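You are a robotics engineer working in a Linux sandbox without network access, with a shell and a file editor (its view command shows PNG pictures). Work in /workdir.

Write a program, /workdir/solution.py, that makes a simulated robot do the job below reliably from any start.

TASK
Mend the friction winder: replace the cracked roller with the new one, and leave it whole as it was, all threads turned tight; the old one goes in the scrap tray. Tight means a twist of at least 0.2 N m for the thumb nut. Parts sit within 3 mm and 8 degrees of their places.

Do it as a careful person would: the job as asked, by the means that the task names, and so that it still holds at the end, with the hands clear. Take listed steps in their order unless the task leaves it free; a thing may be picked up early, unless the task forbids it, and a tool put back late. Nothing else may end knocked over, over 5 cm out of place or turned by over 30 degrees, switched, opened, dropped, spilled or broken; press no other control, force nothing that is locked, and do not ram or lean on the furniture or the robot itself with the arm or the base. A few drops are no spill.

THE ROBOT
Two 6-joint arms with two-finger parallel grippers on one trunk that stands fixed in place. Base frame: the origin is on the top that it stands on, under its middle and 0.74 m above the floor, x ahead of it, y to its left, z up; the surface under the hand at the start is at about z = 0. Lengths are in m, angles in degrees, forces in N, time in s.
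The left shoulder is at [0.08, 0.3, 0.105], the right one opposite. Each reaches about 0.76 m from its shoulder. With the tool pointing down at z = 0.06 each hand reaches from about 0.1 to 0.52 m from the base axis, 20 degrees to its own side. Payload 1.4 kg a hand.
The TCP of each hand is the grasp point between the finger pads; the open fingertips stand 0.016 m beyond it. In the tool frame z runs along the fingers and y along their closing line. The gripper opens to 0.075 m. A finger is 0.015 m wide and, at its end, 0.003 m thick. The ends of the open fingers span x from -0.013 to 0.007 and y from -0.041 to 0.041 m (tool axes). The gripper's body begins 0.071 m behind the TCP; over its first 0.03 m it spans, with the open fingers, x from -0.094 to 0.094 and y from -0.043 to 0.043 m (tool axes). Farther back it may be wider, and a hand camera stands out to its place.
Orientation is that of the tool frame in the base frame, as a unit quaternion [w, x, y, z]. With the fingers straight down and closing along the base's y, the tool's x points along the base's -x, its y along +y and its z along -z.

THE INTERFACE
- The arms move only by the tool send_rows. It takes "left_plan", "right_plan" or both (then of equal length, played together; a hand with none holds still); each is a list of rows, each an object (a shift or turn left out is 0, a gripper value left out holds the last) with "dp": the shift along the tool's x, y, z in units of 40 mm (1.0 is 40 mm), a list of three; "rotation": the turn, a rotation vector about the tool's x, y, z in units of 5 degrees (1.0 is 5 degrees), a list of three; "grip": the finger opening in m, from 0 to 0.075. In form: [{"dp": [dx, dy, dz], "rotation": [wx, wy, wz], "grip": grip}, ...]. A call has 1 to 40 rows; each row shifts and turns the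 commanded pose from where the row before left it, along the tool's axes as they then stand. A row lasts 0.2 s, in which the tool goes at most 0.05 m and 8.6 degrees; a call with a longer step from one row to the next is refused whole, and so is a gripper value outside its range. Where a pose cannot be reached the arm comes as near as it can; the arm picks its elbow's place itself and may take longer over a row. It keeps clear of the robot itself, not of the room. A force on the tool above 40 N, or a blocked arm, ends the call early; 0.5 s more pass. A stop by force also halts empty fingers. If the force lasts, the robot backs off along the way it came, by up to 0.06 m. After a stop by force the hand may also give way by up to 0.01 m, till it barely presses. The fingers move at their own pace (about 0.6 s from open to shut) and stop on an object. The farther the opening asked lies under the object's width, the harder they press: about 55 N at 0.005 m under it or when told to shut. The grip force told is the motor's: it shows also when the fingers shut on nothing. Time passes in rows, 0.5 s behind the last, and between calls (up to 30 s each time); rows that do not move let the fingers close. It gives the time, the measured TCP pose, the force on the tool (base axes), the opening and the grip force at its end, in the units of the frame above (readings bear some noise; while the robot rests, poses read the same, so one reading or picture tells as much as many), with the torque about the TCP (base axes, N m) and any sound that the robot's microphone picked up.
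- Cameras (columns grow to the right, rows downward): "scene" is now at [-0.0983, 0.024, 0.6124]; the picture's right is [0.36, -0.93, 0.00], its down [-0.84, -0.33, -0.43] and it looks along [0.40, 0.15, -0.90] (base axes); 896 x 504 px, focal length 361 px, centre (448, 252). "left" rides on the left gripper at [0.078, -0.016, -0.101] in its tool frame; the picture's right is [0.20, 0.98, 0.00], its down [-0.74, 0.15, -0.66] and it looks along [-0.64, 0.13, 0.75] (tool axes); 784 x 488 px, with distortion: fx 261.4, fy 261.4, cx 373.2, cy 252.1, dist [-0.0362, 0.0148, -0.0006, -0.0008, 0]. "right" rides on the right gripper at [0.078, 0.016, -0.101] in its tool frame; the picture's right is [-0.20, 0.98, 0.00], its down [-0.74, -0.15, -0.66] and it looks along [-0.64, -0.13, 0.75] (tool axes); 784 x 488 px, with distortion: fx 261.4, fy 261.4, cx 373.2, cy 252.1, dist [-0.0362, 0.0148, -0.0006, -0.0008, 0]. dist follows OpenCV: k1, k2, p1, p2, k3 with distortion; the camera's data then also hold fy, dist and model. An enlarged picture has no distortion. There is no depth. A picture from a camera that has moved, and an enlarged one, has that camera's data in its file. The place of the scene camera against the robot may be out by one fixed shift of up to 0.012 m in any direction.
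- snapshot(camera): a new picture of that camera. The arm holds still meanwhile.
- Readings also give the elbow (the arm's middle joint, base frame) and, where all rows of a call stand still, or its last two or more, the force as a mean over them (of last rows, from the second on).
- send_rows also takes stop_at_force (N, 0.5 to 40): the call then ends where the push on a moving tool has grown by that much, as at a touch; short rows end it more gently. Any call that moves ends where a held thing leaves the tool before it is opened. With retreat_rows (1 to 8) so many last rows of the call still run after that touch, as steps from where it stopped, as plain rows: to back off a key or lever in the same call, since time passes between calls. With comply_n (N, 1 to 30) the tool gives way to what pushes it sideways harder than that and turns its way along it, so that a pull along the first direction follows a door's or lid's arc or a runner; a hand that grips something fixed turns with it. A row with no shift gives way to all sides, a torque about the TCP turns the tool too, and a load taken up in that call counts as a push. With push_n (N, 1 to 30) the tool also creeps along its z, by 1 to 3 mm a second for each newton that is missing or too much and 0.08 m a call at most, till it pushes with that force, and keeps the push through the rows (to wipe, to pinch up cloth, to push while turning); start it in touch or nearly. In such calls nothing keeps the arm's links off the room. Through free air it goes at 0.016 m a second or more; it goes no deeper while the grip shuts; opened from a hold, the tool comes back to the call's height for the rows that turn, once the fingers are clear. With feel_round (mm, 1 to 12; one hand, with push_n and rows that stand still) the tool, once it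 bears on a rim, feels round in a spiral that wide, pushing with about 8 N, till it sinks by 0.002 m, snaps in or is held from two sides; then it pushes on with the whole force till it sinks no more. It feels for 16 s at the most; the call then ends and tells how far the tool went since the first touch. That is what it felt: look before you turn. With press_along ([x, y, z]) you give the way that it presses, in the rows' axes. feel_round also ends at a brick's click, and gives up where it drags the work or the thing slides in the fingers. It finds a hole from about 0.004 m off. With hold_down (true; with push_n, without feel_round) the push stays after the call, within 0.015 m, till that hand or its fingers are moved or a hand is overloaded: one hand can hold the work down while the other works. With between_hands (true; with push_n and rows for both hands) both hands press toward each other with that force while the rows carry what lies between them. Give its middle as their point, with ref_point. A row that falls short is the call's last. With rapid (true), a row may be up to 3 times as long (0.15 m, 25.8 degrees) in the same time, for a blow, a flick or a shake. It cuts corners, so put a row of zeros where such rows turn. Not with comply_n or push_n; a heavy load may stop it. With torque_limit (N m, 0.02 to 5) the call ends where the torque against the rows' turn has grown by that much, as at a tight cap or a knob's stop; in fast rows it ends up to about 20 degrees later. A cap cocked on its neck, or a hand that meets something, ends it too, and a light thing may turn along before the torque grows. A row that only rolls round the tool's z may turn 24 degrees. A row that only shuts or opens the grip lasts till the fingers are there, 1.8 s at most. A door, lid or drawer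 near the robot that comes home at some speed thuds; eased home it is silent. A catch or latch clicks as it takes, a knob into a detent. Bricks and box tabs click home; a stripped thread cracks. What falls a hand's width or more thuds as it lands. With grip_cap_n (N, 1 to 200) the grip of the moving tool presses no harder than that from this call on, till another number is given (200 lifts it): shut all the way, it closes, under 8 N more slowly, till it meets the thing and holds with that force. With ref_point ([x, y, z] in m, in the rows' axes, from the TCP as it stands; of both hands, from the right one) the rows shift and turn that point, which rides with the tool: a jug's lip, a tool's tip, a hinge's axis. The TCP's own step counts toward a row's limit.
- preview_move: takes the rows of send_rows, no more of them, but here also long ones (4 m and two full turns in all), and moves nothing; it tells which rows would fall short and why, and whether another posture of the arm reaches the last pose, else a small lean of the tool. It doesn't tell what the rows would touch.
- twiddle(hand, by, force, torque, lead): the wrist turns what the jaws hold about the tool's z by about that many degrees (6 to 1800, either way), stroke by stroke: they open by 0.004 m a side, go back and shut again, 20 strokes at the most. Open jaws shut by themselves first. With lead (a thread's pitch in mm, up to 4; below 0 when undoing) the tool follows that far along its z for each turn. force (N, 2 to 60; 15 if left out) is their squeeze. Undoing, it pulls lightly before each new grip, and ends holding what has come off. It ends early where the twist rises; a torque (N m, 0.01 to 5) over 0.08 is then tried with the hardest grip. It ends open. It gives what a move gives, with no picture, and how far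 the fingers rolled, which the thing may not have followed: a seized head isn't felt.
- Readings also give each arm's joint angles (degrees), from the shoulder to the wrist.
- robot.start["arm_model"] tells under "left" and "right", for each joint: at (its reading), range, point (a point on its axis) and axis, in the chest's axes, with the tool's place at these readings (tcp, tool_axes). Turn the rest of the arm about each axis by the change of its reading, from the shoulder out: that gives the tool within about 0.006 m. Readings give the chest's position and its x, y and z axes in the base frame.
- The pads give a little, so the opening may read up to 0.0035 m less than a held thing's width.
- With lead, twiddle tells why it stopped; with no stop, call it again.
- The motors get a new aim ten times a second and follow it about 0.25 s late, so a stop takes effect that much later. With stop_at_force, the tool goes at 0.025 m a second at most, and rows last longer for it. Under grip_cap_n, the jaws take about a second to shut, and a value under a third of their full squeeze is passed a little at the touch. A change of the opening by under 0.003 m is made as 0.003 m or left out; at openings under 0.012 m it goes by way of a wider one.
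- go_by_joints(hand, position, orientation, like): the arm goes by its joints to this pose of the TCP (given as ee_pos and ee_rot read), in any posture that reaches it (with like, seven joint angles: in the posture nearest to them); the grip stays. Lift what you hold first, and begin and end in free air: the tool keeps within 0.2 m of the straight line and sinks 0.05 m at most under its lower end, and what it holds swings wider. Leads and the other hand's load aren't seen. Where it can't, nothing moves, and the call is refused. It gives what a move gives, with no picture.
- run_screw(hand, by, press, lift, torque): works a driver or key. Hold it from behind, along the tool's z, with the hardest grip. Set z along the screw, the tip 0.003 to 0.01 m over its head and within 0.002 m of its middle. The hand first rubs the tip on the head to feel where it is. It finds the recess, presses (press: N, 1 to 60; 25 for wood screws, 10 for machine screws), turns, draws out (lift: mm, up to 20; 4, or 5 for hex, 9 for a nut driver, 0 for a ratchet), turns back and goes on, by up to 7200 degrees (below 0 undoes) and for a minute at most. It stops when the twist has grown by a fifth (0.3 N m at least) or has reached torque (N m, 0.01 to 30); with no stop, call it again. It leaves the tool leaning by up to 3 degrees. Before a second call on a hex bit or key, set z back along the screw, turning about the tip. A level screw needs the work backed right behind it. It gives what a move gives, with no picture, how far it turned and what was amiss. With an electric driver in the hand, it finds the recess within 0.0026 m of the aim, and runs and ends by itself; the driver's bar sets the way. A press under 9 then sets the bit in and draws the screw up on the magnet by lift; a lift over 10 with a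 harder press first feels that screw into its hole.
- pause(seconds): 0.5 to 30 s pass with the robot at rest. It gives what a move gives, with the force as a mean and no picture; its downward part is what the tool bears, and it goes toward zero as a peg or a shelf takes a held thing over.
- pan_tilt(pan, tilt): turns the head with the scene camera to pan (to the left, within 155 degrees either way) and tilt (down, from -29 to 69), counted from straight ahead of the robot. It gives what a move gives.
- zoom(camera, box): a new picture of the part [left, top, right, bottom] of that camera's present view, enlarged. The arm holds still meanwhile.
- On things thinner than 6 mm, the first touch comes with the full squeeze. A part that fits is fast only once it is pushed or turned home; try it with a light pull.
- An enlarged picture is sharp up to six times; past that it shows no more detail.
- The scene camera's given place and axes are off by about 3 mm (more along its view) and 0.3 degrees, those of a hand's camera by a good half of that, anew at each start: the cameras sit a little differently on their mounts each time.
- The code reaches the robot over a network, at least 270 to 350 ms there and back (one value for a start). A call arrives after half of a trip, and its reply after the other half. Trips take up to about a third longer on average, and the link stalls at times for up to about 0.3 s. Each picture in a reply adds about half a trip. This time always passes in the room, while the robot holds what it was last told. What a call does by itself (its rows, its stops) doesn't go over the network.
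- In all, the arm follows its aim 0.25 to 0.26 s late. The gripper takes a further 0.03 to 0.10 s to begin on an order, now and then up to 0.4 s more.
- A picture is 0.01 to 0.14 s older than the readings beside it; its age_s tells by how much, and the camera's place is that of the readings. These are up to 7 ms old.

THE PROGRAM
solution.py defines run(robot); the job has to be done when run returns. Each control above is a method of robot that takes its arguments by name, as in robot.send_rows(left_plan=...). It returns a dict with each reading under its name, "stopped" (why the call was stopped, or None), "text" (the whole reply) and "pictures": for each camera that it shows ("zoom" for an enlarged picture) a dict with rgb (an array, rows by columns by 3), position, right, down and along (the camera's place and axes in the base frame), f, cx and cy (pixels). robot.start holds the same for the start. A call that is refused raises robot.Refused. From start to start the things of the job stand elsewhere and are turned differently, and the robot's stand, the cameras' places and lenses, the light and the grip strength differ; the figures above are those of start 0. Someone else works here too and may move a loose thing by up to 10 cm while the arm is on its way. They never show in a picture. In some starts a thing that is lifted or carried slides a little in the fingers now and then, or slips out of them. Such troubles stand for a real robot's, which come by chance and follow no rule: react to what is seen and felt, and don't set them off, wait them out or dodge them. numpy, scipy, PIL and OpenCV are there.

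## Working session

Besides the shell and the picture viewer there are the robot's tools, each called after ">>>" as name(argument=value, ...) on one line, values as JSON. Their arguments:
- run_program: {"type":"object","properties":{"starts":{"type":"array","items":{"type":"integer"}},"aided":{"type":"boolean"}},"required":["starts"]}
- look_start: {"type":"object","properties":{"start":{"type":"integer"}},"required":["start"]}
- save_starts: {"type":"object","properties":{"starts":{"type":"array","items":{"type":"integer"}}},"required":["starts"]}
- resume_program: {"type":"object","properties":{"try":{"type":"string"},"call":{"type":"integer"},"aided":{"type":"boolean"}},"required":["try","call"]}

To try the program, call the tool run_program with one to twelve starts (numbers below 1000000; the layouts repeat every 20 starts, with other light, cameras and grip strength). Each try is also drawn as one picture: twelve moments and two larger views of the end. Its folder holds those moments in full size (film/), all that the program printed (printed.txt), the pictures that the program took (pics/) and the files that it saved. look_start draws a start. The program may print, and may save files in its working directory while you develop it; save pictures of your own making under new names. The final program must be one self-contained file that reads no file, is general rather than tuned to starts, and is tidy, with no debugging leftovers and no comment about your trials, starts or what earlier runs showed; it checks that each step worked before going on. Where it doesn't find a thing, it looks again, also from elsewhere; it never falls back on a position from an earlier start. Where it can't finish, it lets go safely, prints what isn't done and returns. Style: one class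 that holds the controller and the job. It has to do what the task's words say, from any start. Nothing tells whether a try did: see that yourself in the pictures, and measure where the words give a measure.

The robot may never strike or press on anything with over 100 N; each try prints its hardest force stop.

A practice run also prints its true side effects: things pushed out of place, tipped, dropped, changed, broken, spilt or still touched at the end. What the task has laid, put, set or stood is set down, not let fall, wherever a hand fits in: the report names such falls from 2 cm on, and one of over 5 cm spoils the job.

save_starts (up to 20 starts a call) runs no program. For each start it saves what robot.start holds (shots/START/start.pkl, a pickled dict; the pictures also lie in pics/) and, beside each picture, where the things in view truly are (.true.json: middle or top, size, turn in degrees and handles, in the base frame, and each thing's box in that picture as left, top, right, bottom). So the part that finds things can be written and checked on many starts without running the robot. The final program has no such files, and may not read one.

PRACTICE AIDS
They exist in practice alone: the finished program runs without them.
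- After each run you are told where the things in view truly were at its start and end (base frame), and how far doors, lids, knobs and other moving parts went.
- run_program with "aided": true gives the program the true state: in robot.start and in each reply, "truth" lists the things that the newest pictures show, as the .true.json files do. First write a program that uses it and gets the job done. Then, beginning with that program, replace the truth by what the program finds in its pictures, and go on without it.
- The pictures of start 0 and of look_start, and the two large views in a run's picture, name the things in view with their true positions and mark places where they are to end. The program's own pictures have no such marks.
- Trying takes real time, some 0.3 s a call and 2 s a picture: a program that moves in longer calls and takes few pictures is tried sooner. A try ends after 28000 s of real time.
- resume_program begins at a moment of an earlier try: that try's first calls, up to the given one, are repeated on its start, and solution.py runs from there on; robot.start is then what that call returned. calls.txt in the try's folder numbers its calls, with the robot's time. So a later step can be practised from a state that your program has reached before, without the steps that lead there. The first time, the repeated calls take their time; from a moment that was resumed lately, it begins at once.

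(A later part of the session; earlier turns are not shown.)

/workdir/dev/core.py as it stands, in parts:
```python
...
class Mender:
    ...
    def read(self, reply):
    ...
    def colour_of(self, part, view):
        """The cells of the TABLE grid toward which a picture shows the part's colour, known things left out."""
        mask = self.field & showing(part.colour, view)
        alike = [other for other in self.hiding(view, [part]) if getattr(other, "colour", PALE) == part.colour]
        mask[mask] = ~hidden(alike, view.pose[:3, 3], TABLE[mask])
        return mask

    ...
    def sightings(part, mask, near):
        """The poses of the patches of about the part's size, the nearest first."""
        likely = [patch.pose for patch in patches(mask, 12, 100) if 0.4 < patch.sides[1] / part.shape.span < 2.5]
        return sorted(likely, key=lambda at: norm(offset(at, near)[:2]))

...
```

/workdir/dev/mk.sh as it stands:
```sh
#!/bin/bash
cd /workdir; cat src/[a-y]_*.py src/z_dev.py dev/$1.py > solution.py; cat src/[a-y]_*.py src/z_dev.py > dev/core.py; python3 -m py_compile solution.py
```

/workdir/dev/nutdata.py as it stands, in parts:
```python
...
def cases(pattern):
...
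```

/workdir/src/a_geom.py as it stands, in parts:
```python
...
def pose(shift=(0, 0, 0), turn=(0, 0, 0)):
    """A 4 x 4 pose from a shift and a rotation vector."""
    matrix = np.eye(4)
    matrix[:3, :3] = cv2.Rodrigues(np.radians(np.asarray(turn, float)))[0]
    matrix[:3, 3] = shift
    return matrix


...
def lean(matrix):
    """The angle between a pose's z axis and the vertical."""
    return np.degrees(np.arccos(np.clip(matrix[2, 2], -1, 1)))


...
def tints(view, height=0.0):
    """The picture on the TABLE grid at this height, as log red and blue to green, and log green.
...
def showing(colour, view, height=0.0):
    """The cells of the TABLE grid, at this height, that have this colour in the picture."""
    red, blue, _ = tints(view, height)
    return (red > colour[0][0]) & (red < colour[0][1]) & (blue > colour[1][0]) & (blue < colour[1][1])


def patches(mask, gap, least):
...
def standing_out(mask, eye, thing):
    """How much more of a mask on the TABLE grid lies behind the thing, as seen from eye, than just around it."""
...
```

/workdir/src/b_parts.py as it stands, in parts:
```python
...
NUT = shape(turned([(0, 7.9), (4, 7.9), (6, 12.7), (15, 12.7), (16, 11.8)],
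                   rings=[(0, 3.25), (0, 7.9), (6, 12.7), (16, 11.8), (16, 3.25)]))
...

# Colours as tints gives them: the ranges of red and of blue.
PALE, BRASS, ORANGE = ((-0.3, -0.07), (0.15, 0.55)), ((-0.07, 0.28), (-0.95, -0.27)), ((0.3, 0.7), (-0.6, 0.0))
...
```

View /workdir/pics/s.png

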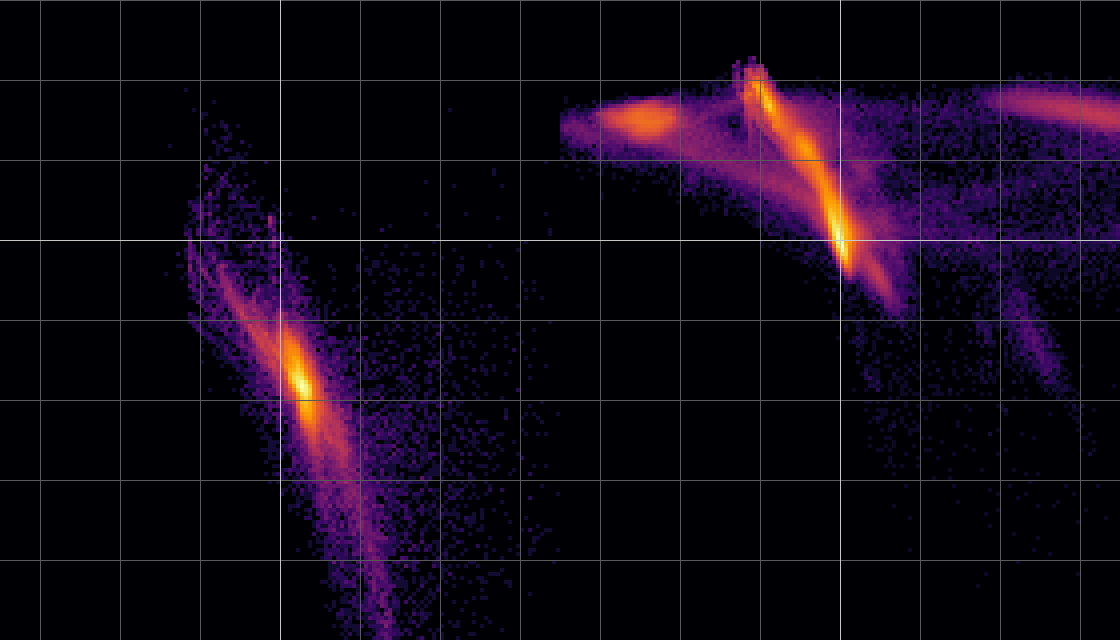

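```bash
cd /workdir; python3 - <<'E'
p='src/b_parts.py'; s=open(p).read()
old=s[s.index("# Colours as tints"):s.index("TRAYS = ")]
s=s.replace(old,'''# Colours as tints gives them: the range of red, the range of blue, and how the latter falls as red rises.
PALE, BRASS = ((-0.3, -0.07), (0.15, 0.55), 0), ((-0.24, 0.35), (-1.1, -0.12), 0.75)
ORANGE, RED, TEAL = ((0.3, 0.7), (-0.6, 0), 0), ((0.35, 9), (0.08, 9), 0), ((-9, -0.36), (-9, 0.45), 0)
'''); open(p,'w').write(s)
p='src/a_geom.py'; s=open(p).read()
old='''    red, blue, _ = tints(view, height)
    return (red > colour[0][0]) & (red < colour[0][1]) & (blue > colour[1][0]) & (blue < colour[1][1])
'''
new='''    red, blue, _ = tints(view, height)
    reds, blues, fall = colour
    return (red > reds[0]) & (red < reds[1]) & (blue > blues[0] - fall * red) & (blue < blues[1] - fall * red)
'''
assert old in s; open(p,'w').write(s.replace(old,new))
E
dev/mk.sh y6; cat > /tmp/t.py <<'E'
import sys; sys.path.insert(0,'dev')
from nutdata import *
R={}
for run,i,m,v,nut,at,c in cases(['029*','034*','030*']):
    for name,col in (('old',((-0.07, 0.28), (-0.95, -0.27),0)),('new',BRASS)):
        for n in ('cone-end nut','crank-end nut'): m.parts[n].colour=col
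        mask=m.colour_of(nut,v); S=m.sightings(nut,mask,at); d=[norm(s[:2,3]-c[:2]) for s in S]
        hit=min(d,default=99)<15; so=standing_out(mask,v.pose[:3,3],SimpleNamespace(shape=NUT,pose=at))
        R.setdefault((name,v.camera),[]).append((hit,len(S)-hit,so,min(d,default=99) if hit else np.nan))
        if name=='new' and (not hit or len(S)>1): print(run,i,v.camera,nut.name,c.round(),'lean %.0f'%lean(at),hit,[s[:2,3].round() for s in S],'%.2f'%so)
for k,r in R.items(): print(k,len(r),np.nanmean(r,0))
E
python3 /tmp/t.py | tail -50
```

```text
034_start100 72 left crank-end nut [342. 295.   0.] lean 0 True [array([349., 297.]), array([215., 363.])] 0.86
034_start101 59 left cone-end nut [297.  34.   0.] lean 1 True [array([302.,  38.]), array([ 327., -133.])] 0.92
034_start101 60 left cone-end nut [298.  34.   0.] lean 1 True [array([303.,  37.]), array([ 305., -112.])] 0.86
034_start101 67 left crank-end nut [285. 369.   0.] lean 1 True [array([290., 372.]), array([209., 438.])] 0.87
034_start102 69 left crank-end nut [314. 324.   0.] lean 1 True [array([322., 327.]), array([253., 393.])] 0.73
034_start105 59 left cone-end nut [298. -22.   0.] lean 0 True [array([304., -19.]), array([ 249., -127.])] 0.86
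034_start105 60 left cone-end nut [299. -23.   0.] lean 0 True [array([305., -19.]), array([ 237., -113.])] 0.87
034_start106 70 left crank-end nut [343. 311.   0.] lean 0 True [array([349., 314.]), array([207., 385.])] 0.89
034_start106 92 scene crank-end nut [341. 316.   0.] lean 0 True [array([347., 321.]), array([137., -34.])] 0.93
034_start106 104 scene crank-end nut [341. 316.   0.] lean 0 True [array([347., 321.]), array([137., -34.])] 0.95
034_start106 116 scene crank-end nut [341. 316.   0.] lean 0 True [array([347., 321.]), array([136., -33.])] 0.94
034_start106 122 left cone-end nut [126. -41.   0.] lean 180 True [array([130., -36.]), array([217., 118.])] 0.87
034_start106 128 scene crank-end nut [341. 316.   0.] lean 0 True [array([347., 321.]), array([137., -33.])] 0.96
034_start106 130 left cone-end nut [125. -40.   0.] lean 180 True [array([130., -36.]), array([217., 116.])] 0.87
034_start108 75 left cone-end nut [126.  41.   0.] lean 0 True [array([131.,  43.]), array([230., 372.])] 0.90
034_start108 75 left crank-end nut [329. 285.  -0.] lean 0 True [array([334., 290.]), array([230., 372.])] 0.89
034_start108 77 left crank-end nut [329. 282.   0.] lean 0 True [array([336., 285.]), array([227., 366.])] 0.88
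034_start110 67 left crank-end nut [300. 354.  -0.] lean 0 True [array([305., 357.]), array([227., 425.])] 0.88
034_start112 35 left crank-end nut [371. 284.   0.] lean 0 True [array([378., 287.]), array([235., 373.])] 0.77
034_start112 73 scene crank-end nut [373. 285.   0.] lean 0 True [array([374., 291.]), array([233., -44.])] 0.66
034_start112 75 left crank-end nut [375. 280.   0.] lean 0 True [array([380., 285.]), array([241., 368.])] 0.87
034_start112 104 left cone-end nut [107. -10.   0.] lean 179 True [array([117.,  -5.]), array([219., 157.])] 0.38
034_start112 104 left crank-end nut [375. 286.   0.] lean 0 True [array([379., 285.]), array([219., 157.]), array([117.,  -5.])] 0.56
034_start112 108 scene crank-end nut [373. 285.   0.] lean 0 True [array([374., 292.]), array([121.,  -8.])] 0.67
034_start112 119 left cone-end nut [107.  -9.   0.] lean 179 True [array([117.,  -5.]), array([220., 101.]), array([220., 154.])] 0.39
034_start112 125 left cone-end nut [107. -10.   0.] lean 180 True [array([117.,  -5.]), array([219., 108.]), array([219., 166.])] 0.40
034_start112 129 scene crank-end nut [373. 285.   0.] lean 0 True [array([374., 291.]), array([121.,  -8.])] 0.65
034_start112 146 left crank-end nut [375. 285.   0.] lean 0 True [array([380., 286.]), array([117.,  -5.])] 0.61
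034_start112 150 scene crank-end nut [373. 285.   0.] lean 0 True [array([374., 291.]), array([121.,  -8.])] 0.66
034_start112 167 left cone-end nut [107. -10.   0.] lean 179 True [array([117.,  -6.]), array([219., 160.])] 0.38
034_start112 167 left crank-end nut [375. 286.   0.] lean 0 True [array([379., 285.]), array([219., 160.]), array([117.,  -6.])] 0.56
034_start112 171 scene crank-end nut [373. 285.   0.] lean 0 True [array([375., 292.]), array([121.,  -8.])] 0.67
034_start112 189 scene crank-end nut [373. 285.   0.] lean 0 True [array([375., 292.]), array([121.,  -8.])] 0.66
034_start112 191 left cone-end nut [106.  -8.   0.] lean 179 True [array([116.,  -4.]), array([219., 157.])] 0.32
034_start112 205 left cone-end nut [107. -10.   0.] lean 180 True [array([117.,  -6.]), array([219., 160.])] 0.38
034_start112 209 scene crank-end nut [373. 285.   0.] lean 0 True [array([375., 291.]), array([121.,  -8.])] 0.68
034_start113 70 left crank-end nut [285. 311.   0.] lean 0 True [array([290., 312.]), array([242., 404.])] 0.77
034_start113 102 left cone-end nut [113. -41.   0.] lean 0 True [array([117., -38.]), array([ 253., -119.])] 0.86
034_start114 72 left cone-end nut [125. -72.   0.] lean 1 True [array([128., -72.]), array([294., 286.])] 0.94
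034_start114 72 left crank-end nut [356. 216.   0.] lean 0 True [array([361., 219.]), array([294., 286.])] 0.79
034_start116 59 left cone-end nut [228. -24.  -0.] lean 0 True [array([235., -22.]), array([ 213., -224.])] 0.82
034_start116 60 left cone-end nut [229. -23.   0.] lean 0 True [array([236., -21.]), array([ 194., -199.])] 0.70
034_start116 72 left crank-end nut [286. 398.   0.] lean 1 True [array([293., 401.]), array([201., 375.])] 0.80
034_start117 67 left cone-end nut [185. -18.   0.] lean 0 True [array([189., -15.]), array([286., 378.])] 0.91
034_start117 67 left crank-end nut [355. 300.   0.] lean 0 True [array([362., 303.]), array([286., 378.])] 0.84
034_start117 71 left crank-end nut [355. 297.   0.] lean 0 True [array([362., 299.]), array([281., 370.])] 0.82
('old', 'left') 442 [0.97 0.11 0.7  8.06]
('new', 'left') 442 [1.   0.22 0.83 7.78]
('old', 'scene') 45 [0.93 0.22 0.57 7.26]
('new', 'scene') 45 [1.   0.29 0.69 7.77]
```

```bash
cd /workdir; ls; wc -l src/*.py; ls runs | tail -15; cat dev/mk.sh
```

```text
__pycache__
dev
log.txt
pics
runs
shots
solution.py
src
src_ctx3
src_ctx4
src_ctx5
start0
  366 src/a_geom.py
   84 src/b_parts.py
  121 src/c_ctl.py
  154 src/d_move.py
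  235 src/e_see.py
  489 src/f_job.py
  100 src/z_dev.py
 1549 total
033_start74
033_start76
033_start97
034_start100
034_start101
034_start102
034_start105
034_start106
034_start108
034_start110
034_start112
034_start113
034_start114
034_start116
034_start117
#!/bin/bash
cd /workdir; cat src/[a-y]_*.py src/z_dev.py dev/$1.py > solution.py; cat src/[a-y]_*.py src/z_dev.py > dev/core.py; python3 -m py_compile solution.py
```

```bash
cd /workdir; cat src/a_geom.py src/b_parts.py
```

```text
"""Mends the friction winder: takes it apart, swaps its cracked roller for the new one and builds it up again.

Things are found by fitting models of their shapes to the edges in the pictures. The arm's readings are off, so
the hand's camera takes its bearings from the winder again and again. Lengths are in mm, angles in degrees.
"""

from functools import cache
from itertools import pairwise, product
from operator import itemgetter
from types import SimpleNamespace

import cv2
import numpy as np
from numpy.linalg import inv, norm
from scipy.spatial import ConvexHull, cKDTree
from scipy.spatial.transform import Rotation

first = itemgetter(0)

# ---------------------------------------------------------------- rigid poses


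def pose(shift=(0, 0, 0), turn=(0, 0, 0)):
    """A 4 x 4 pose from a shift and a rotation vector."""
    matrix = np.eye(4)
    matrix[:3, :3] = cv2.Rodrigues(np.radians(np.asarray(turn, float)))[0]
    matrix[:3, 3] = shift
    return matrix


def frame(axes, origin):
    """The pose that has these (rounded) axes and this origin."""
    left, _, right = np.linalg.svd(np.transpose(axes))
    matrix = pose(origin)
    matrix[:3, :3] = left @ right
    return matrix


def twist(matrix):
    """The shift and the rotation vector of a pose, as six numbers."""
    return np.r_[matrix[:3, 3], Rotation.from_matrix(matrix[:3, :3]).as_rotvec(degrees=True)]


def offset(start, end):
    """The shift and the turn, in world axes, that lead from one pose to another."""
    return np.r_[end[:3, 3] - start[:3, 3], twist(end @ inv(start))[3:]]


def nudged(matrix, change):
    """The pose shifted, and turned about its own origin, along the world's axes."""
    result = pose(turn=change[3:]) @ matrix
    result[:3, 3] = matrix[:3, 3] + change[:3]
    return result


def raised(matrix, height):
    return pose((0, 0, height)) @ matrix


def place(matrix, points):
    return np.asarray(points, float) @ matrix[:3, :3].T + matrix[:3, 3]


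def swing(start, end):
    """The rotation vector of the shortest turn from one direction to another."""
    axis = np.cross(start, end)
    return axis / (norm(axis) + 1e-9) * np.degrees(np.arctan2(norm(axis), np.dot(start, end)))


def heading(matrix):
    """The turn of a pose about the vertical, going by its y axis."""
    return np.degrees(np.arctan2(-matrix[0, 1], matrix[1, 1]))


def lean(matrix):
    """The angle between a pose's z axis and the vertical."""
    return np.degrees(np.arccos(np.clip(matrix[2, 2], -1, 1)))


def upright(position, yaw=0.0):
    return pose(position, (0, 0, yaw))


def downward(position, yaw, pitch=0.0):
    """A tool pose with the fingers down, looking along yaw, the tips tilted ahead by pitch."""
    return upright(position, yaw) @ pose(turn=(0, 180 - pitch, 0))


def wrapped(angle):
    return (angle + 180) % 360 - 180


# ---------------------------------------------------------------- shapes


def skin(hull, grain, most):
    """Points spread over the faces of a convex hull, one for each grain of their area."""
    random = np.random.default_rng(0)
    faces = hull[ConvexHull(hull).simplices]
    areas = norm(np.cross(faces[:, 1] - faces[:, 0], faces[:, 2] - faces[:, 0]), axis=1) / 2
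    faces = faces[random.choice(len(faces), 30 + min(int(areas.sum() / grain), most), p=areas / areas.sum())]
    return np.vstack([hull, np.einsum("nk,nkd->nd", random.dirichlet([0.5] * 3, len(faces)), faces)])


def shape(*pieces, fine=True):
    """Joins pieces to a shape: rings, lines and flanks show as edges, hulls hide things, clouds give distances."""
    joined = {key: [item for piece in pieces for item in piece.get(key, [])]
              for key in ("rings", "lines", "flanks", "hulls")}
    corners = np.vstack(joined["hulls"])
    return SimpleNamespace(planes=[np.unique(ConvexHull(hull).equations.round(5), axis=0)
                                   for hull in joined["hulls"]],
                           cloud=np.vstack([skin(hull, 15, 500) for hull in joined["hulls"]]),
                           fine_cloud=fine and np.vstack([skin(hull, 3, 20000) for hull in joined["hulls"]]),
                           corners=corners, middle=(corners.min(0) + corners.max(0)) / 2,
                           span=np.ptp(corners, axis=0).max(), **joined)


def turned(profile, y=0.0, rings=()):
    """A round piece from its (height, radius) profile, with the rings that show on it."""
    around = np.linspace(0, 2 * np.pi, 20, endpoint=False)
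    steps = [(low, high) for low, high in pairwise(profile) if high[0] > low[0]]
    return {"rings": [(y, z, radius) for z, radius in rings],
            "flanks": [(y, *low, *high) for low, high in steps],
            "hulls": [np.vstack([np.c_[radius * np.cos(around), y + radius * np.sin(around),
                                       np.full(20, z)] for z, radius in step]) for step in steps]}


def block(x_range, y_range, z_range, edges_at=()):
    """A box with its outline showing at the given heights."""
    outline = [(x_range[i], y_range[j]) for i, j in ((0, 0), (1, 0), (1, 1), (0, 1))]
    return {"lines": [((*outline[i - 1], z), (*outline[i], z)) for z in edges_at for i in range(4)],
            "hulls": [np.array([(*corner, z) for corner in outline for z in z_range], float)]}


def tray_shape(height):
    """The four walls of a tray."""
    return shape(*[block(x, y, (0, height)) for x, y in (((-50, -47), (-60, 60)), ((47, 50), (-60, 60)),
                                                         ((-50, 50), (-60, -57)), ((-50, 50), (57, 60)))])


@cache
def gripper_shape(width):
    """The fingers at this opening, the gripper's body, its camera and the wrist, in tool axes."""
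    pieces = []
    for side in (1, -1):
        def at(x, thickness, z):
            return np.array([x, side * (width / 2 + thickness), z])
        front, heel, back = at(7, 0, 16), at(-5.4, 0, 16), at(-41.6, 1.6, -25)
        tip, knee, root = at(7, 3.0, 16), at(7, 7.8, -10.9), at(7, 23.4, -48)
        pieces.append({"lines": [(a + 0.1 * (b - a), b + 0.1 * (a - b)) for a, b in
                                 ((front, heel), (heel, back), (tip, knee), (knee, root))] + [(front, tip)],
                       "hulls": [np.array([front, heel, tip, knee, at(-5.4, 3, 16), at(7, 1, -10.9),
                                           at(-29, 1, -10.9), at(-29, 7, -10.9)]),
                                 np.array([knee, at(7, 1, -10.9), at(-29, 1, -10.9), at(-29, 7, -10.9),
                                           at(7, 2, -68), at(7, 32, -68), at(-80, 2, -68), at(-80, 25, -68)])]})
    return shape(*pieces, block((-90, 5), (-60, 60), (-100, -66)), block((-100, -80), (-15, 15), (-100, -58)),
                 block((82, 100), (-40, 40), (-125, -104)), block((-100, -5), (-45, 45), (-270, -130)), fine=False)


def edge_points(form, eye, spacing):
    """Points on the edges of a shape as seen from eye, and the edges' directions there."""
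    lines = [np.array(line, float) for line in form.lines]
    for y, z0, r0, z1, r1 in form.flanks:
        sight = (r0 + (r1 - r0) * (eye[2] - z0) / (z1 - z0)) / np.hypot(eye[0], eye[1] - y)
        if abs(sight) < 1:
            for angle in np.arctan2(eye[1] - y, eye[0]) + np.array([1, -1]) * np.arccos(sight):
                lines.append(np.array([(r * np.cos(angle), y + r * np.sin(angle), z)
                                       for z, r in ((z0, r0), (z1, r1))]))
    points, ways = [], []
    for start, end in lines:
        count = max(1, int(norm(end - start) / spacing))
        points.append(start + np.outer((np.arange(count) + 0.5) / count, end - start))
        ways.append(np.tile((end - start) / norm(end - start), (count, 1)))
    for y, z, radius in form.rings:
        angle = np.linspace(0, 2 * np.pi, max(16, int(2 * np.pi * radius / spacing)), endpoint=False)
        points.append(np.c_[radius * np.cos(angle), y + radius * np.sin(angle), np.full(len(angle), z)])
        ways.append(np.c_[-np.sin(angle), np.cos(angle), 0 * angle])
    return np.vstack(points), np.vstack(ways)


def hidden(things, eye, points):
    """Which of the points one of the things hides from eye."""
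    result = np.zeros(len(points), bool)
    for thing in things:
        local = place(inv(thing.pose), points)
        local_eye = place(inv(thing.pose), eye)
        rays = local_eye - local
        for planes in [planes for planes in thing.shape.planes if (planes @ (*local_eye, 1)).max() > 2]:
            depth = -(local @ planes[:, :3].T + planes[:, 3] + getattr(thing, "margin", 0.15))
            rate = rays @ planes[:, :3].T
            crossing = depth / np.where(np.abs(rate) < 1e-9, 1e-9, rate)
            result |= (np.where(rate < 0, crossing, 0).max(1).clip(0)
                       < np.where(rate >= 0, crossing, 1).min(1).clip(None, 1))
    return result


# ---------------------------------------------------------------- pictures


def pixels(view, points):
    """Where world points lie in the picture."""
    local = (np.asarray(points, float) - view.pose[:3, 3]) @ view.pose[:3, :3]
    return local[..., :2] / np.maximum(local[..., 2:], 1.0) * view.f + view.centre


def in_picture(view, spots, border=5):
    return np.all((spots >= border) & (spots < np.array(view.size) - border), axis=-1)


def visible_edges(view, things, others, spacing):
    """The world points and directions of the things' edges that show in the picture."""
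    eye = view.pose[:3, 3]
    found = [(thing.pose, *edge_points(thing.shape, place(inv(thing.pose), eye), spacing)) for thing in things]
    points = np.vstack([place(at, local) for at, local, _ in found])
    ways = np.vstack([way @ at[:3, :3].T for at, _, way in found])
    shown = in_picture(view, pixels(view, points))
    shown[shown] = ~hidden(things + others, eye, points[shown])
    return points[shown], ways[shown]


def edge_normals(view, points, ways):
    along = pixels(view, points + 0.1 * ways) - pixels(view, points)
    return along[..., ::-1] * (1, -1) / (norm(along, axis=-1, keepdims=True) + 1e-9)


def edge_offsets(view, spots, normals, blur):
    """How far along each normal the picture's edge lies, and how sure that is (0 to 1)."""
    steps = np.arange(-int(3 * blur) - 2, int(3 * blur) + 2.1, 0.5)
    grid = spots[:, None] + steps[None, :, None] * normals[:, None]
    along = (normals[:, ::-1] * (1, -1))[:, None]
    profile = sum(cv2.remap(view.smooth, (grid + side * along).astype(np.float32), None, cv2.INTER_LINEAR,
                            borderMode=cv2.BORDER_REPLICATE) for side in (-1.5, 0, 1.5)) / 3
    slope = norm(profile[:, 2:] - profile[:, :-2], axis=2)
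    before, middle, after = slope[:, :-2], slope[:, 1:-1], slope[:, 2:]
    distance = steps[2:-2] + 0.25 * (before - after) / np.minimum(before - 2 * middle + after, -1e-6)
    peak = (middle > before) & (middle >= after) & (middle > 3.5)
    weight = peak * np.minimum(middle / 14, 1) * np.exp(-0.5 * (distance / blur) ** 2)
    total = weight.sum(1)
    return (weight * distance).sum(1) / (total + 1e-9), np.minimum(total, 1)


def align(view, things, others, pivot, spread, start=None, blurs=(5, 3.5, 2.5, 1.7, 1.2, 1, 1), spacing=1.5):
    """Moves the things as one till their edges lie on the picture's.

    spread is how far they may shift along and turn about the pivot's axes. Returns that
    motion in the world, the share of the edges that was found, and the number of edge points.
    """
    change = np.zeros(6) if start is None else np.array(start, float)
    for stage, blur in enumerate(blurs):
        if stage % 2 == 0:
            motion = pivot @ pose(change[:3], change[3:]) @ inv(pivot)
            moved = [SimpleNamespace(shape=thing.shape, pose=motion @ thing.pose) for thing in things]
            points, ways = visible_edges(view, moved, others, spacing)
            if len(points) < 12:
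                return SimpleNamespace(motion=np.eye(4), change=change, score=0.0, count=0)
            back = inv(motion @ pivot)
            local, ways = place(back, points), ways @ back[:3, :3].T
        for _ in range(2):
            at = pivot @ pose(change[:3], change[3:])
            spots = pixels(view, place(at, local))
            normals = edge_normals(view, place(at, local), ways @ at[:3, :3].T)
            error, sure = edge_offsets(view, spots, normals, blur)
            trials = [pivot @ pose(tried[:3], tried[3:]) for tried in change + 0.01 * np.eye(6)]
            slopes = np.array([((pixels(view, place(trial, local)) - spots) * normals).sum(1) / 0.01
                               for trial in trials])
            weighted = slopes * sure / (1.5 * blur) ** 2
            prior = 1 / np.square(spread)
            change += np.linalg.solve(weighted @ slopes.T + np.diag(prior), weighted @ error - prior * change)
    return SimpleNamespace(motion=pivot @ pose(change[:3], change[3:]) @ inv(pivot), change=change,
                           score=float(sure.mean()), count=len(sure))


def edge_maps(view, blur):
    """For eight edge directions: how near each pixel is to such an edge (0 to 1)."""
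    across, down = (cv2.Sobel(view.smooth, cv2.CV_32F, *order) / 8 for order in ((1, 0), (0, 1)))
    whole = np.sqrt((across ** 2 + down ** 2).sum(2))
    maps = []
    for angle in np.arange(8) * np.pi / 8:
        slope = norm(across * np.float32(np.cos(angle)) + down * np.float32(np.sin(angle)), axis=2)
        strength = np.clip((slope - 3) / 10, 0, 1) * (slope > 0.92 * whole)
        maps.append(cv2.GaussianBlur(cv2.dilate(strength, np.ones((blur, blur))), (0, 0), blur / 3))
    return np.array(maps)


def search(view, things, others, pivot, spread, blur=7, draws=12000, keep=6):
    """Like align, but tries many starts first, for things whose place is only roughly known."""
    points, ways = visible_edges(view, things, others, 1.5)
    if len(points) < 12:
        return align(view, things, others, pivot, spread)
    random = np.random.default_rng(0)
    chosen = random.permutation(len(points))[:140]
    local = place(inv(pivot), points[chosen])
    ends = place(inv(pivot), points[chosen] + 0.1 * ways[chosen])
    if blur not in view.maps:
        view.maps[blur] = edge_maps(view, blur)
    maps = view.maps[blur]

    def scores(changes):
        turns = Rotation.from_rotvec(changes[:, 3:], degrees=True).as_matrix().transpose(0, 2, 1)
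        spots, next_spots = (pixels(view, place(pivot, source @ turns + changes[:, None, :3]))
                             for source in (local, ends))
        along = next_spots - spots
        direction = np.rint(np.arctan2(-along[..., 0], along[..., 1]) * 8 / np.pi).astype(int) % 8
        index = np.clip(np.rint(spots).astype(int), 0, np.array(view.size) - 1)
        return (maps[direction, index[..., 1], index[..., 0]] * in_picture(view, spots)).mean(1)

    changes = random.normal(size=(draws, 6)) * spread
    merit = np.concatenate([scores(batch) for batch in np.array_split(changes, 1 + draws // 3000)])
    best = changes[np.argsort(-merit)[:60]]
    for scale in (0.2, 0.12, 0.07, 0.04):
        trials = best[:, None] + random.normal(size=(len(best), 50, 6)) * spread * scale
        trials[:, 0] = best
        merit = scores(trials.reshape(-1, 6)).reshape(len(best), 50)
        best = trials[np.arange(len(best)), merit.argmax(1)]
    fits = [align(view, things, others, pivot, spread, start, blurs=(3.5, 2.5, 1.7, 1.2, 1))
            for start in best[np.argsort(-merit.max(1))[:keep]]]
    most = max(fit.count for fit in fits)
    return max(fits, key=lambda fit: fit.score * min(1.0, fit.count / (0.8 * most + 1)))


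def tints(view, height=0.0):
    """The picture on the TABLE grid at this height, as log red and blue to green, and log green.

    They are counted from the table's own values, which takes out the light and the camera's cast.
    """
    spots = pixels(view, TABLE + (0, 0, height))
    red, green, blue = np.moveaxis(cv2.remap(view.smooth, spots.astype(np.float32), None, cv2.INTER_LINEAR), -1, 0) + 4
    values = np.log(np.stack([red / green, blue / green, green]))
    wood = in_picture(view, spots) & (values[0] > 0.08) & (values[0] < 0.45) & (values[1] < -0.18) & (values[2] > 4)
    return np.where(in_picture(view, spots), values - np.median(values[:, wood], axis=1)[:, None, None], np.nan)


def showing(colour, view, height=0.0):
    """The cells of the TABLE grid, at this height, that have this colour in the picture."""
    red, blue, _ = tints(view, height)
    reds, blues, fall = colour
    return (red > reds[0]) & (red < reds[1]) & (blue > blues[0] - fall * red) & (blue < blues[1] - fall * red)


def patches(mask, gap, least):
    """The poses of the larger patches of a mask on the TABLE grid, with y along their longer side."""
    closed = cv2.morphologyEx(cv2.morphologyEx(mask.astype(np.uint8), cv2.MORPH_OPEN, np.ones((2, 2))),
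                              cv2.MORPH_CLOSE, np.ones((gap // CELL, gap // CELL)))
    count, labels, stats, _ = cv2.connectedComponentsWithStats(closed)
    found = []
    for label in sorted(range(1, count), key=lambda label: -stats[label, cv2.CC_STAT_AREA]):
        if stats[label, cv2.CC_STAT_AREA] * CELL ** 2 >= least:
            centre, sides, angle = cv2.minAreaRect(TABLE[labels == label][:, :2].astype(np.float32))
            found.append(SimpleNamespace(pose=upright((*centre, 0), angle + 90 * (sides[0] > sides[1])),
                                         sides=sorted(sides)))
    return found


def standing_out(mask, eye, thing):
    """How much more of a mask on the TABLE grid lies behind the thing, as seen from eye, than just around it."""
    near = norm(TABLE[..., :2] - thing.pose[:2, 3], axis=2) < thing.shape.span + 60
    behind = np.zeros(mask.shape, np.uint8)
    behind[near] = hidden([thing], eye, TABLE[near])
    around = cv2.dilate(behind, np.ones((7, 7))) > behind
    return mask[behind > 0].mean() - mask[around].mean() if behind.any() else 0.0


def cells(points):
    """The indices on the TABLE grid of the cells that these points lie over."""
    index = np.rint((np.asarray(points)[..., :2] - TABLE[0, 0, :2]) / CELL).astype(int)
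    return tuple(np.moveaxis(np.clip(index, 0, np.array(TABLE.shape[:2]) - 1), -1, 0))


# ---------------------------------------------------------------- the things

CELL = 2
TABLE = np.stack(np.meshgrid(np.arange(0, 560, CELL), np.arange(-500, 640, CELL), 0.0, indexing="ij"), -1)[:, :, 0]

STUD_Y, SHAFT_Y, PIN_Y = 101.8, 30.0, -43.3
STUD_TOP, SHAFT_TOP, PIN_TOP = 57.2, 65.0, 64.0
BASE = shape(block((-57.6, 57.6), (-119.4, 119.4), (0, 12.4), [12.4]),
             *[turned([(12, 9), (40, 9), (40, 3), (STUD_TOP, 3)], y, [(40, 9)]) for y in (STUD_Y, -STUD_Y)],
             turned([(12, 4), (PIN_TOP, 4)], PIN_Y))
WHEEL = shape(turned([(0, 54.9), (17.3, 54.9), (17.3, 7.9), (51, 7.9)], rings=[(17.3, 54.9), (17.3, 47.8)]))
BAR = shape(block((-15, 15), (-115.8, 115.8), (0, 8), [0, 8]),
            {"rings": [(SHAFT_Y, 8, 8.4), (PIN_Y, 8, 4.2), (STUD_Y, 8, 3.1), (-STUD_Y, 8, 3.1)]})
NUT = shape(turned([(0, 7.9), (4, 7.9), (6, 12.7), (15, 12.7), (16, 11.8)],
                   rings=[(0, 3.25), (0, 7.9), (6, 12.7), (16, 11.8), (16, 3.25)]))
CONE = shape(turned([(0, 34), (3.8, 34), (3.8, 20), (71, 18), (74, 15)], rings=[(3.8, 34), (74, 15)]))
CRANK = shape(turned([(0, 13), (25, 13)], rings=[(0, 13), (25, 12.9)]),
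              block((-6.8, 6.8), (11, 40), (18, 24.6), [24.6]),
              turned([(24.6, 6.9), (50, 6.9), (53, 4)], 34, rings=[(50, 6.9), (53, 4)]))
ROLLER = shape(turned([(0, 16), (2, 18), (20, 18), (22, 16)],
                      rings=[(0, 4.25), (0, 7), (2, 18), (20, 18), (22, 7), (22, 4.25)]))
TRAY_FLOOR = 4.0
# The robot's own posts: the scene camera's mast and the arms' feet.
STAND = np.vstack([place(pose((x, y, z)), skin(turned([(0, radius), (50, radius)])["hulls"][0], 15, 500))
                   for x, y, radius, top in ((10, 0, 50, 350), (60, 300, 45, 100), (60, -300, 45, 100))
                   for z in range(0, top, 50)])
PITCH, THREAD = 1.0, 6.0
TWIST = 0.36
OPENING, PAD = 15.0, 11.0


def hold(contact, width, spins=range(0, 360, 15), tilt=0, rest=(0, 0, 0), top=(0, 0, 1), cost=0.0):
    """A way to take a part: with the fingertips at contact, where it is width wide.

    The hand comes from top and looks along one of the spins, best with this tilt. It sets the part down
    turned by rest. A hold with a high cost is a last resort.
    """
    return SimpleNamespace(contact=contact, width=width, spins=spins, tilt=tilt, rest=pose(turn=rest),
                           axes=pose(contact, swing((0, 0, 1), top)), cost=cost)


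def lying(turns, step=30):
    """The ways in which a part may lie: turned by one of the turns, and then about the vertical."""
    return [upright((0, 0, 0), yaw) @ pose(turn=turn) for turn in turns for yaw in range(0, 360, step)]


def kind(form, seat, peg=0.0, colour=None, holds=(), lies=(), sure=0.6, slant=36):
    """What is known of a part.

    seat is its place on the winder and peg the height that its foot has to clear to come off. It goes on
    only in the first of its holds, within slant of the fingers' line. A good picture shows the share sure of its edges.
    """
    return dict(shape=form, seat=pose(seat), rise=peg - seat[2], colour=colour, holds=holds,
                hold=next(iter(holds), None), lies=lies, sure=sure, slant=slant)


# Colours as tints gives them: the range of red, the range of blue, and how the latter falls as red rises.
PALE, BRASS = ((-0.3, -0.07), (0.15, 0.55), 0), ((-0.24, 0.35), (-1.1, -0.12), 0.75)
ORANGE, RED, TEAL = ((0.3, 0.7), (-0.6, 0), 0), ((0.35, 9), (0.08, 9), 0), ((-9, -0.36), (-9, 0.45), 0)
TRAYS = {"scrap tray": (tray_shape(28), RED), "spares tray": (tray_shape(12), PALE)}
ON_END = lying([(0, 0, 0), (180, 0, 0)], 360)
BY_FACES = dict(spins=[0, 180], rest=(90, 0, 0), top=(0, 1, 0), cost=10)
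ANY_NUT = dict(colour=BRASS, holds=[hold((0, 0, 8.5), 24.5), hold((0, 0, 8), 16, **BY_FACES)],
               lies=ON_END + lying([(52, 0, 0), (90, 0, 0)]), sure=0.45, slant=8)
ANY_ROLLER = dict(holds=[hold((0, 0, 14), 35), hold((0, 0, 11), 22, **BY_FACES)],
                  lies=ON_END[:1] + lying([(90, 0, 0)]) + lying([(30, 0, 0)], 60))
TIPPED = (-34, 0, 0)
KINDS = {"base": kind(BASE, (0, 0, 0)),
         "wheel": kind(WHEEL, (0, SHAFT_Y, 14)),
         "cone": kind(CONE, (0, PIN_Y, 49), PIN_TOP, PALE, [hold((0, 0, z), 37) for z in (45, 25, 62)],
                      ON_END[:1] + lying([(103, 0, 0)])),
         "crank": kind(CRANK, (0, SHAFT_Y, 50), SHAFT_TOP, PALE,
                       [hold((0, 0, 14), 25, [-90], -15, TIPPED), hold((0, 14, 21), 53.5, [0, 180]),
                        hold((0, 34, 41), 13.5, rest=TIPPED)],
                       lying([TIPPED, (0, 90, 0), (0, -90, 0), (-140, 0, 0)])),
         "crank-end nut": kind(NUT, (0, STUD_Y, 48), STUD_TOP, **ANY_NUT),
         "cone-end nut": kind(NUT, (0, -STUD_Y, 48), STUD_TOP, **ANY_NUT),
         "bar": kind(BAR, (0, 0, 40), SHAFT_TOP, PALE,
                     [hold((0, y, z), 29.5, [-90, 90]) for y, z in ((-4, 6.5), (-4, 9), (45, 8), (-45, 8))],
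                     lying([(0, 0, 0), (0, 28, 0), (0, -28, 0), (10, 0, 0), (-10, 0, 0)], 180), sure=0.85),
         "cracked roller": kind(ROLLER, (0, PIN_Y, 14), PIN_TOP, PALE, **ANY_ROLLER),
         "new roller": kind(ROLLER, (0, PIN_Y, 14), PIN_TOP, ORANGE, **ANY_ROLLER)}
```

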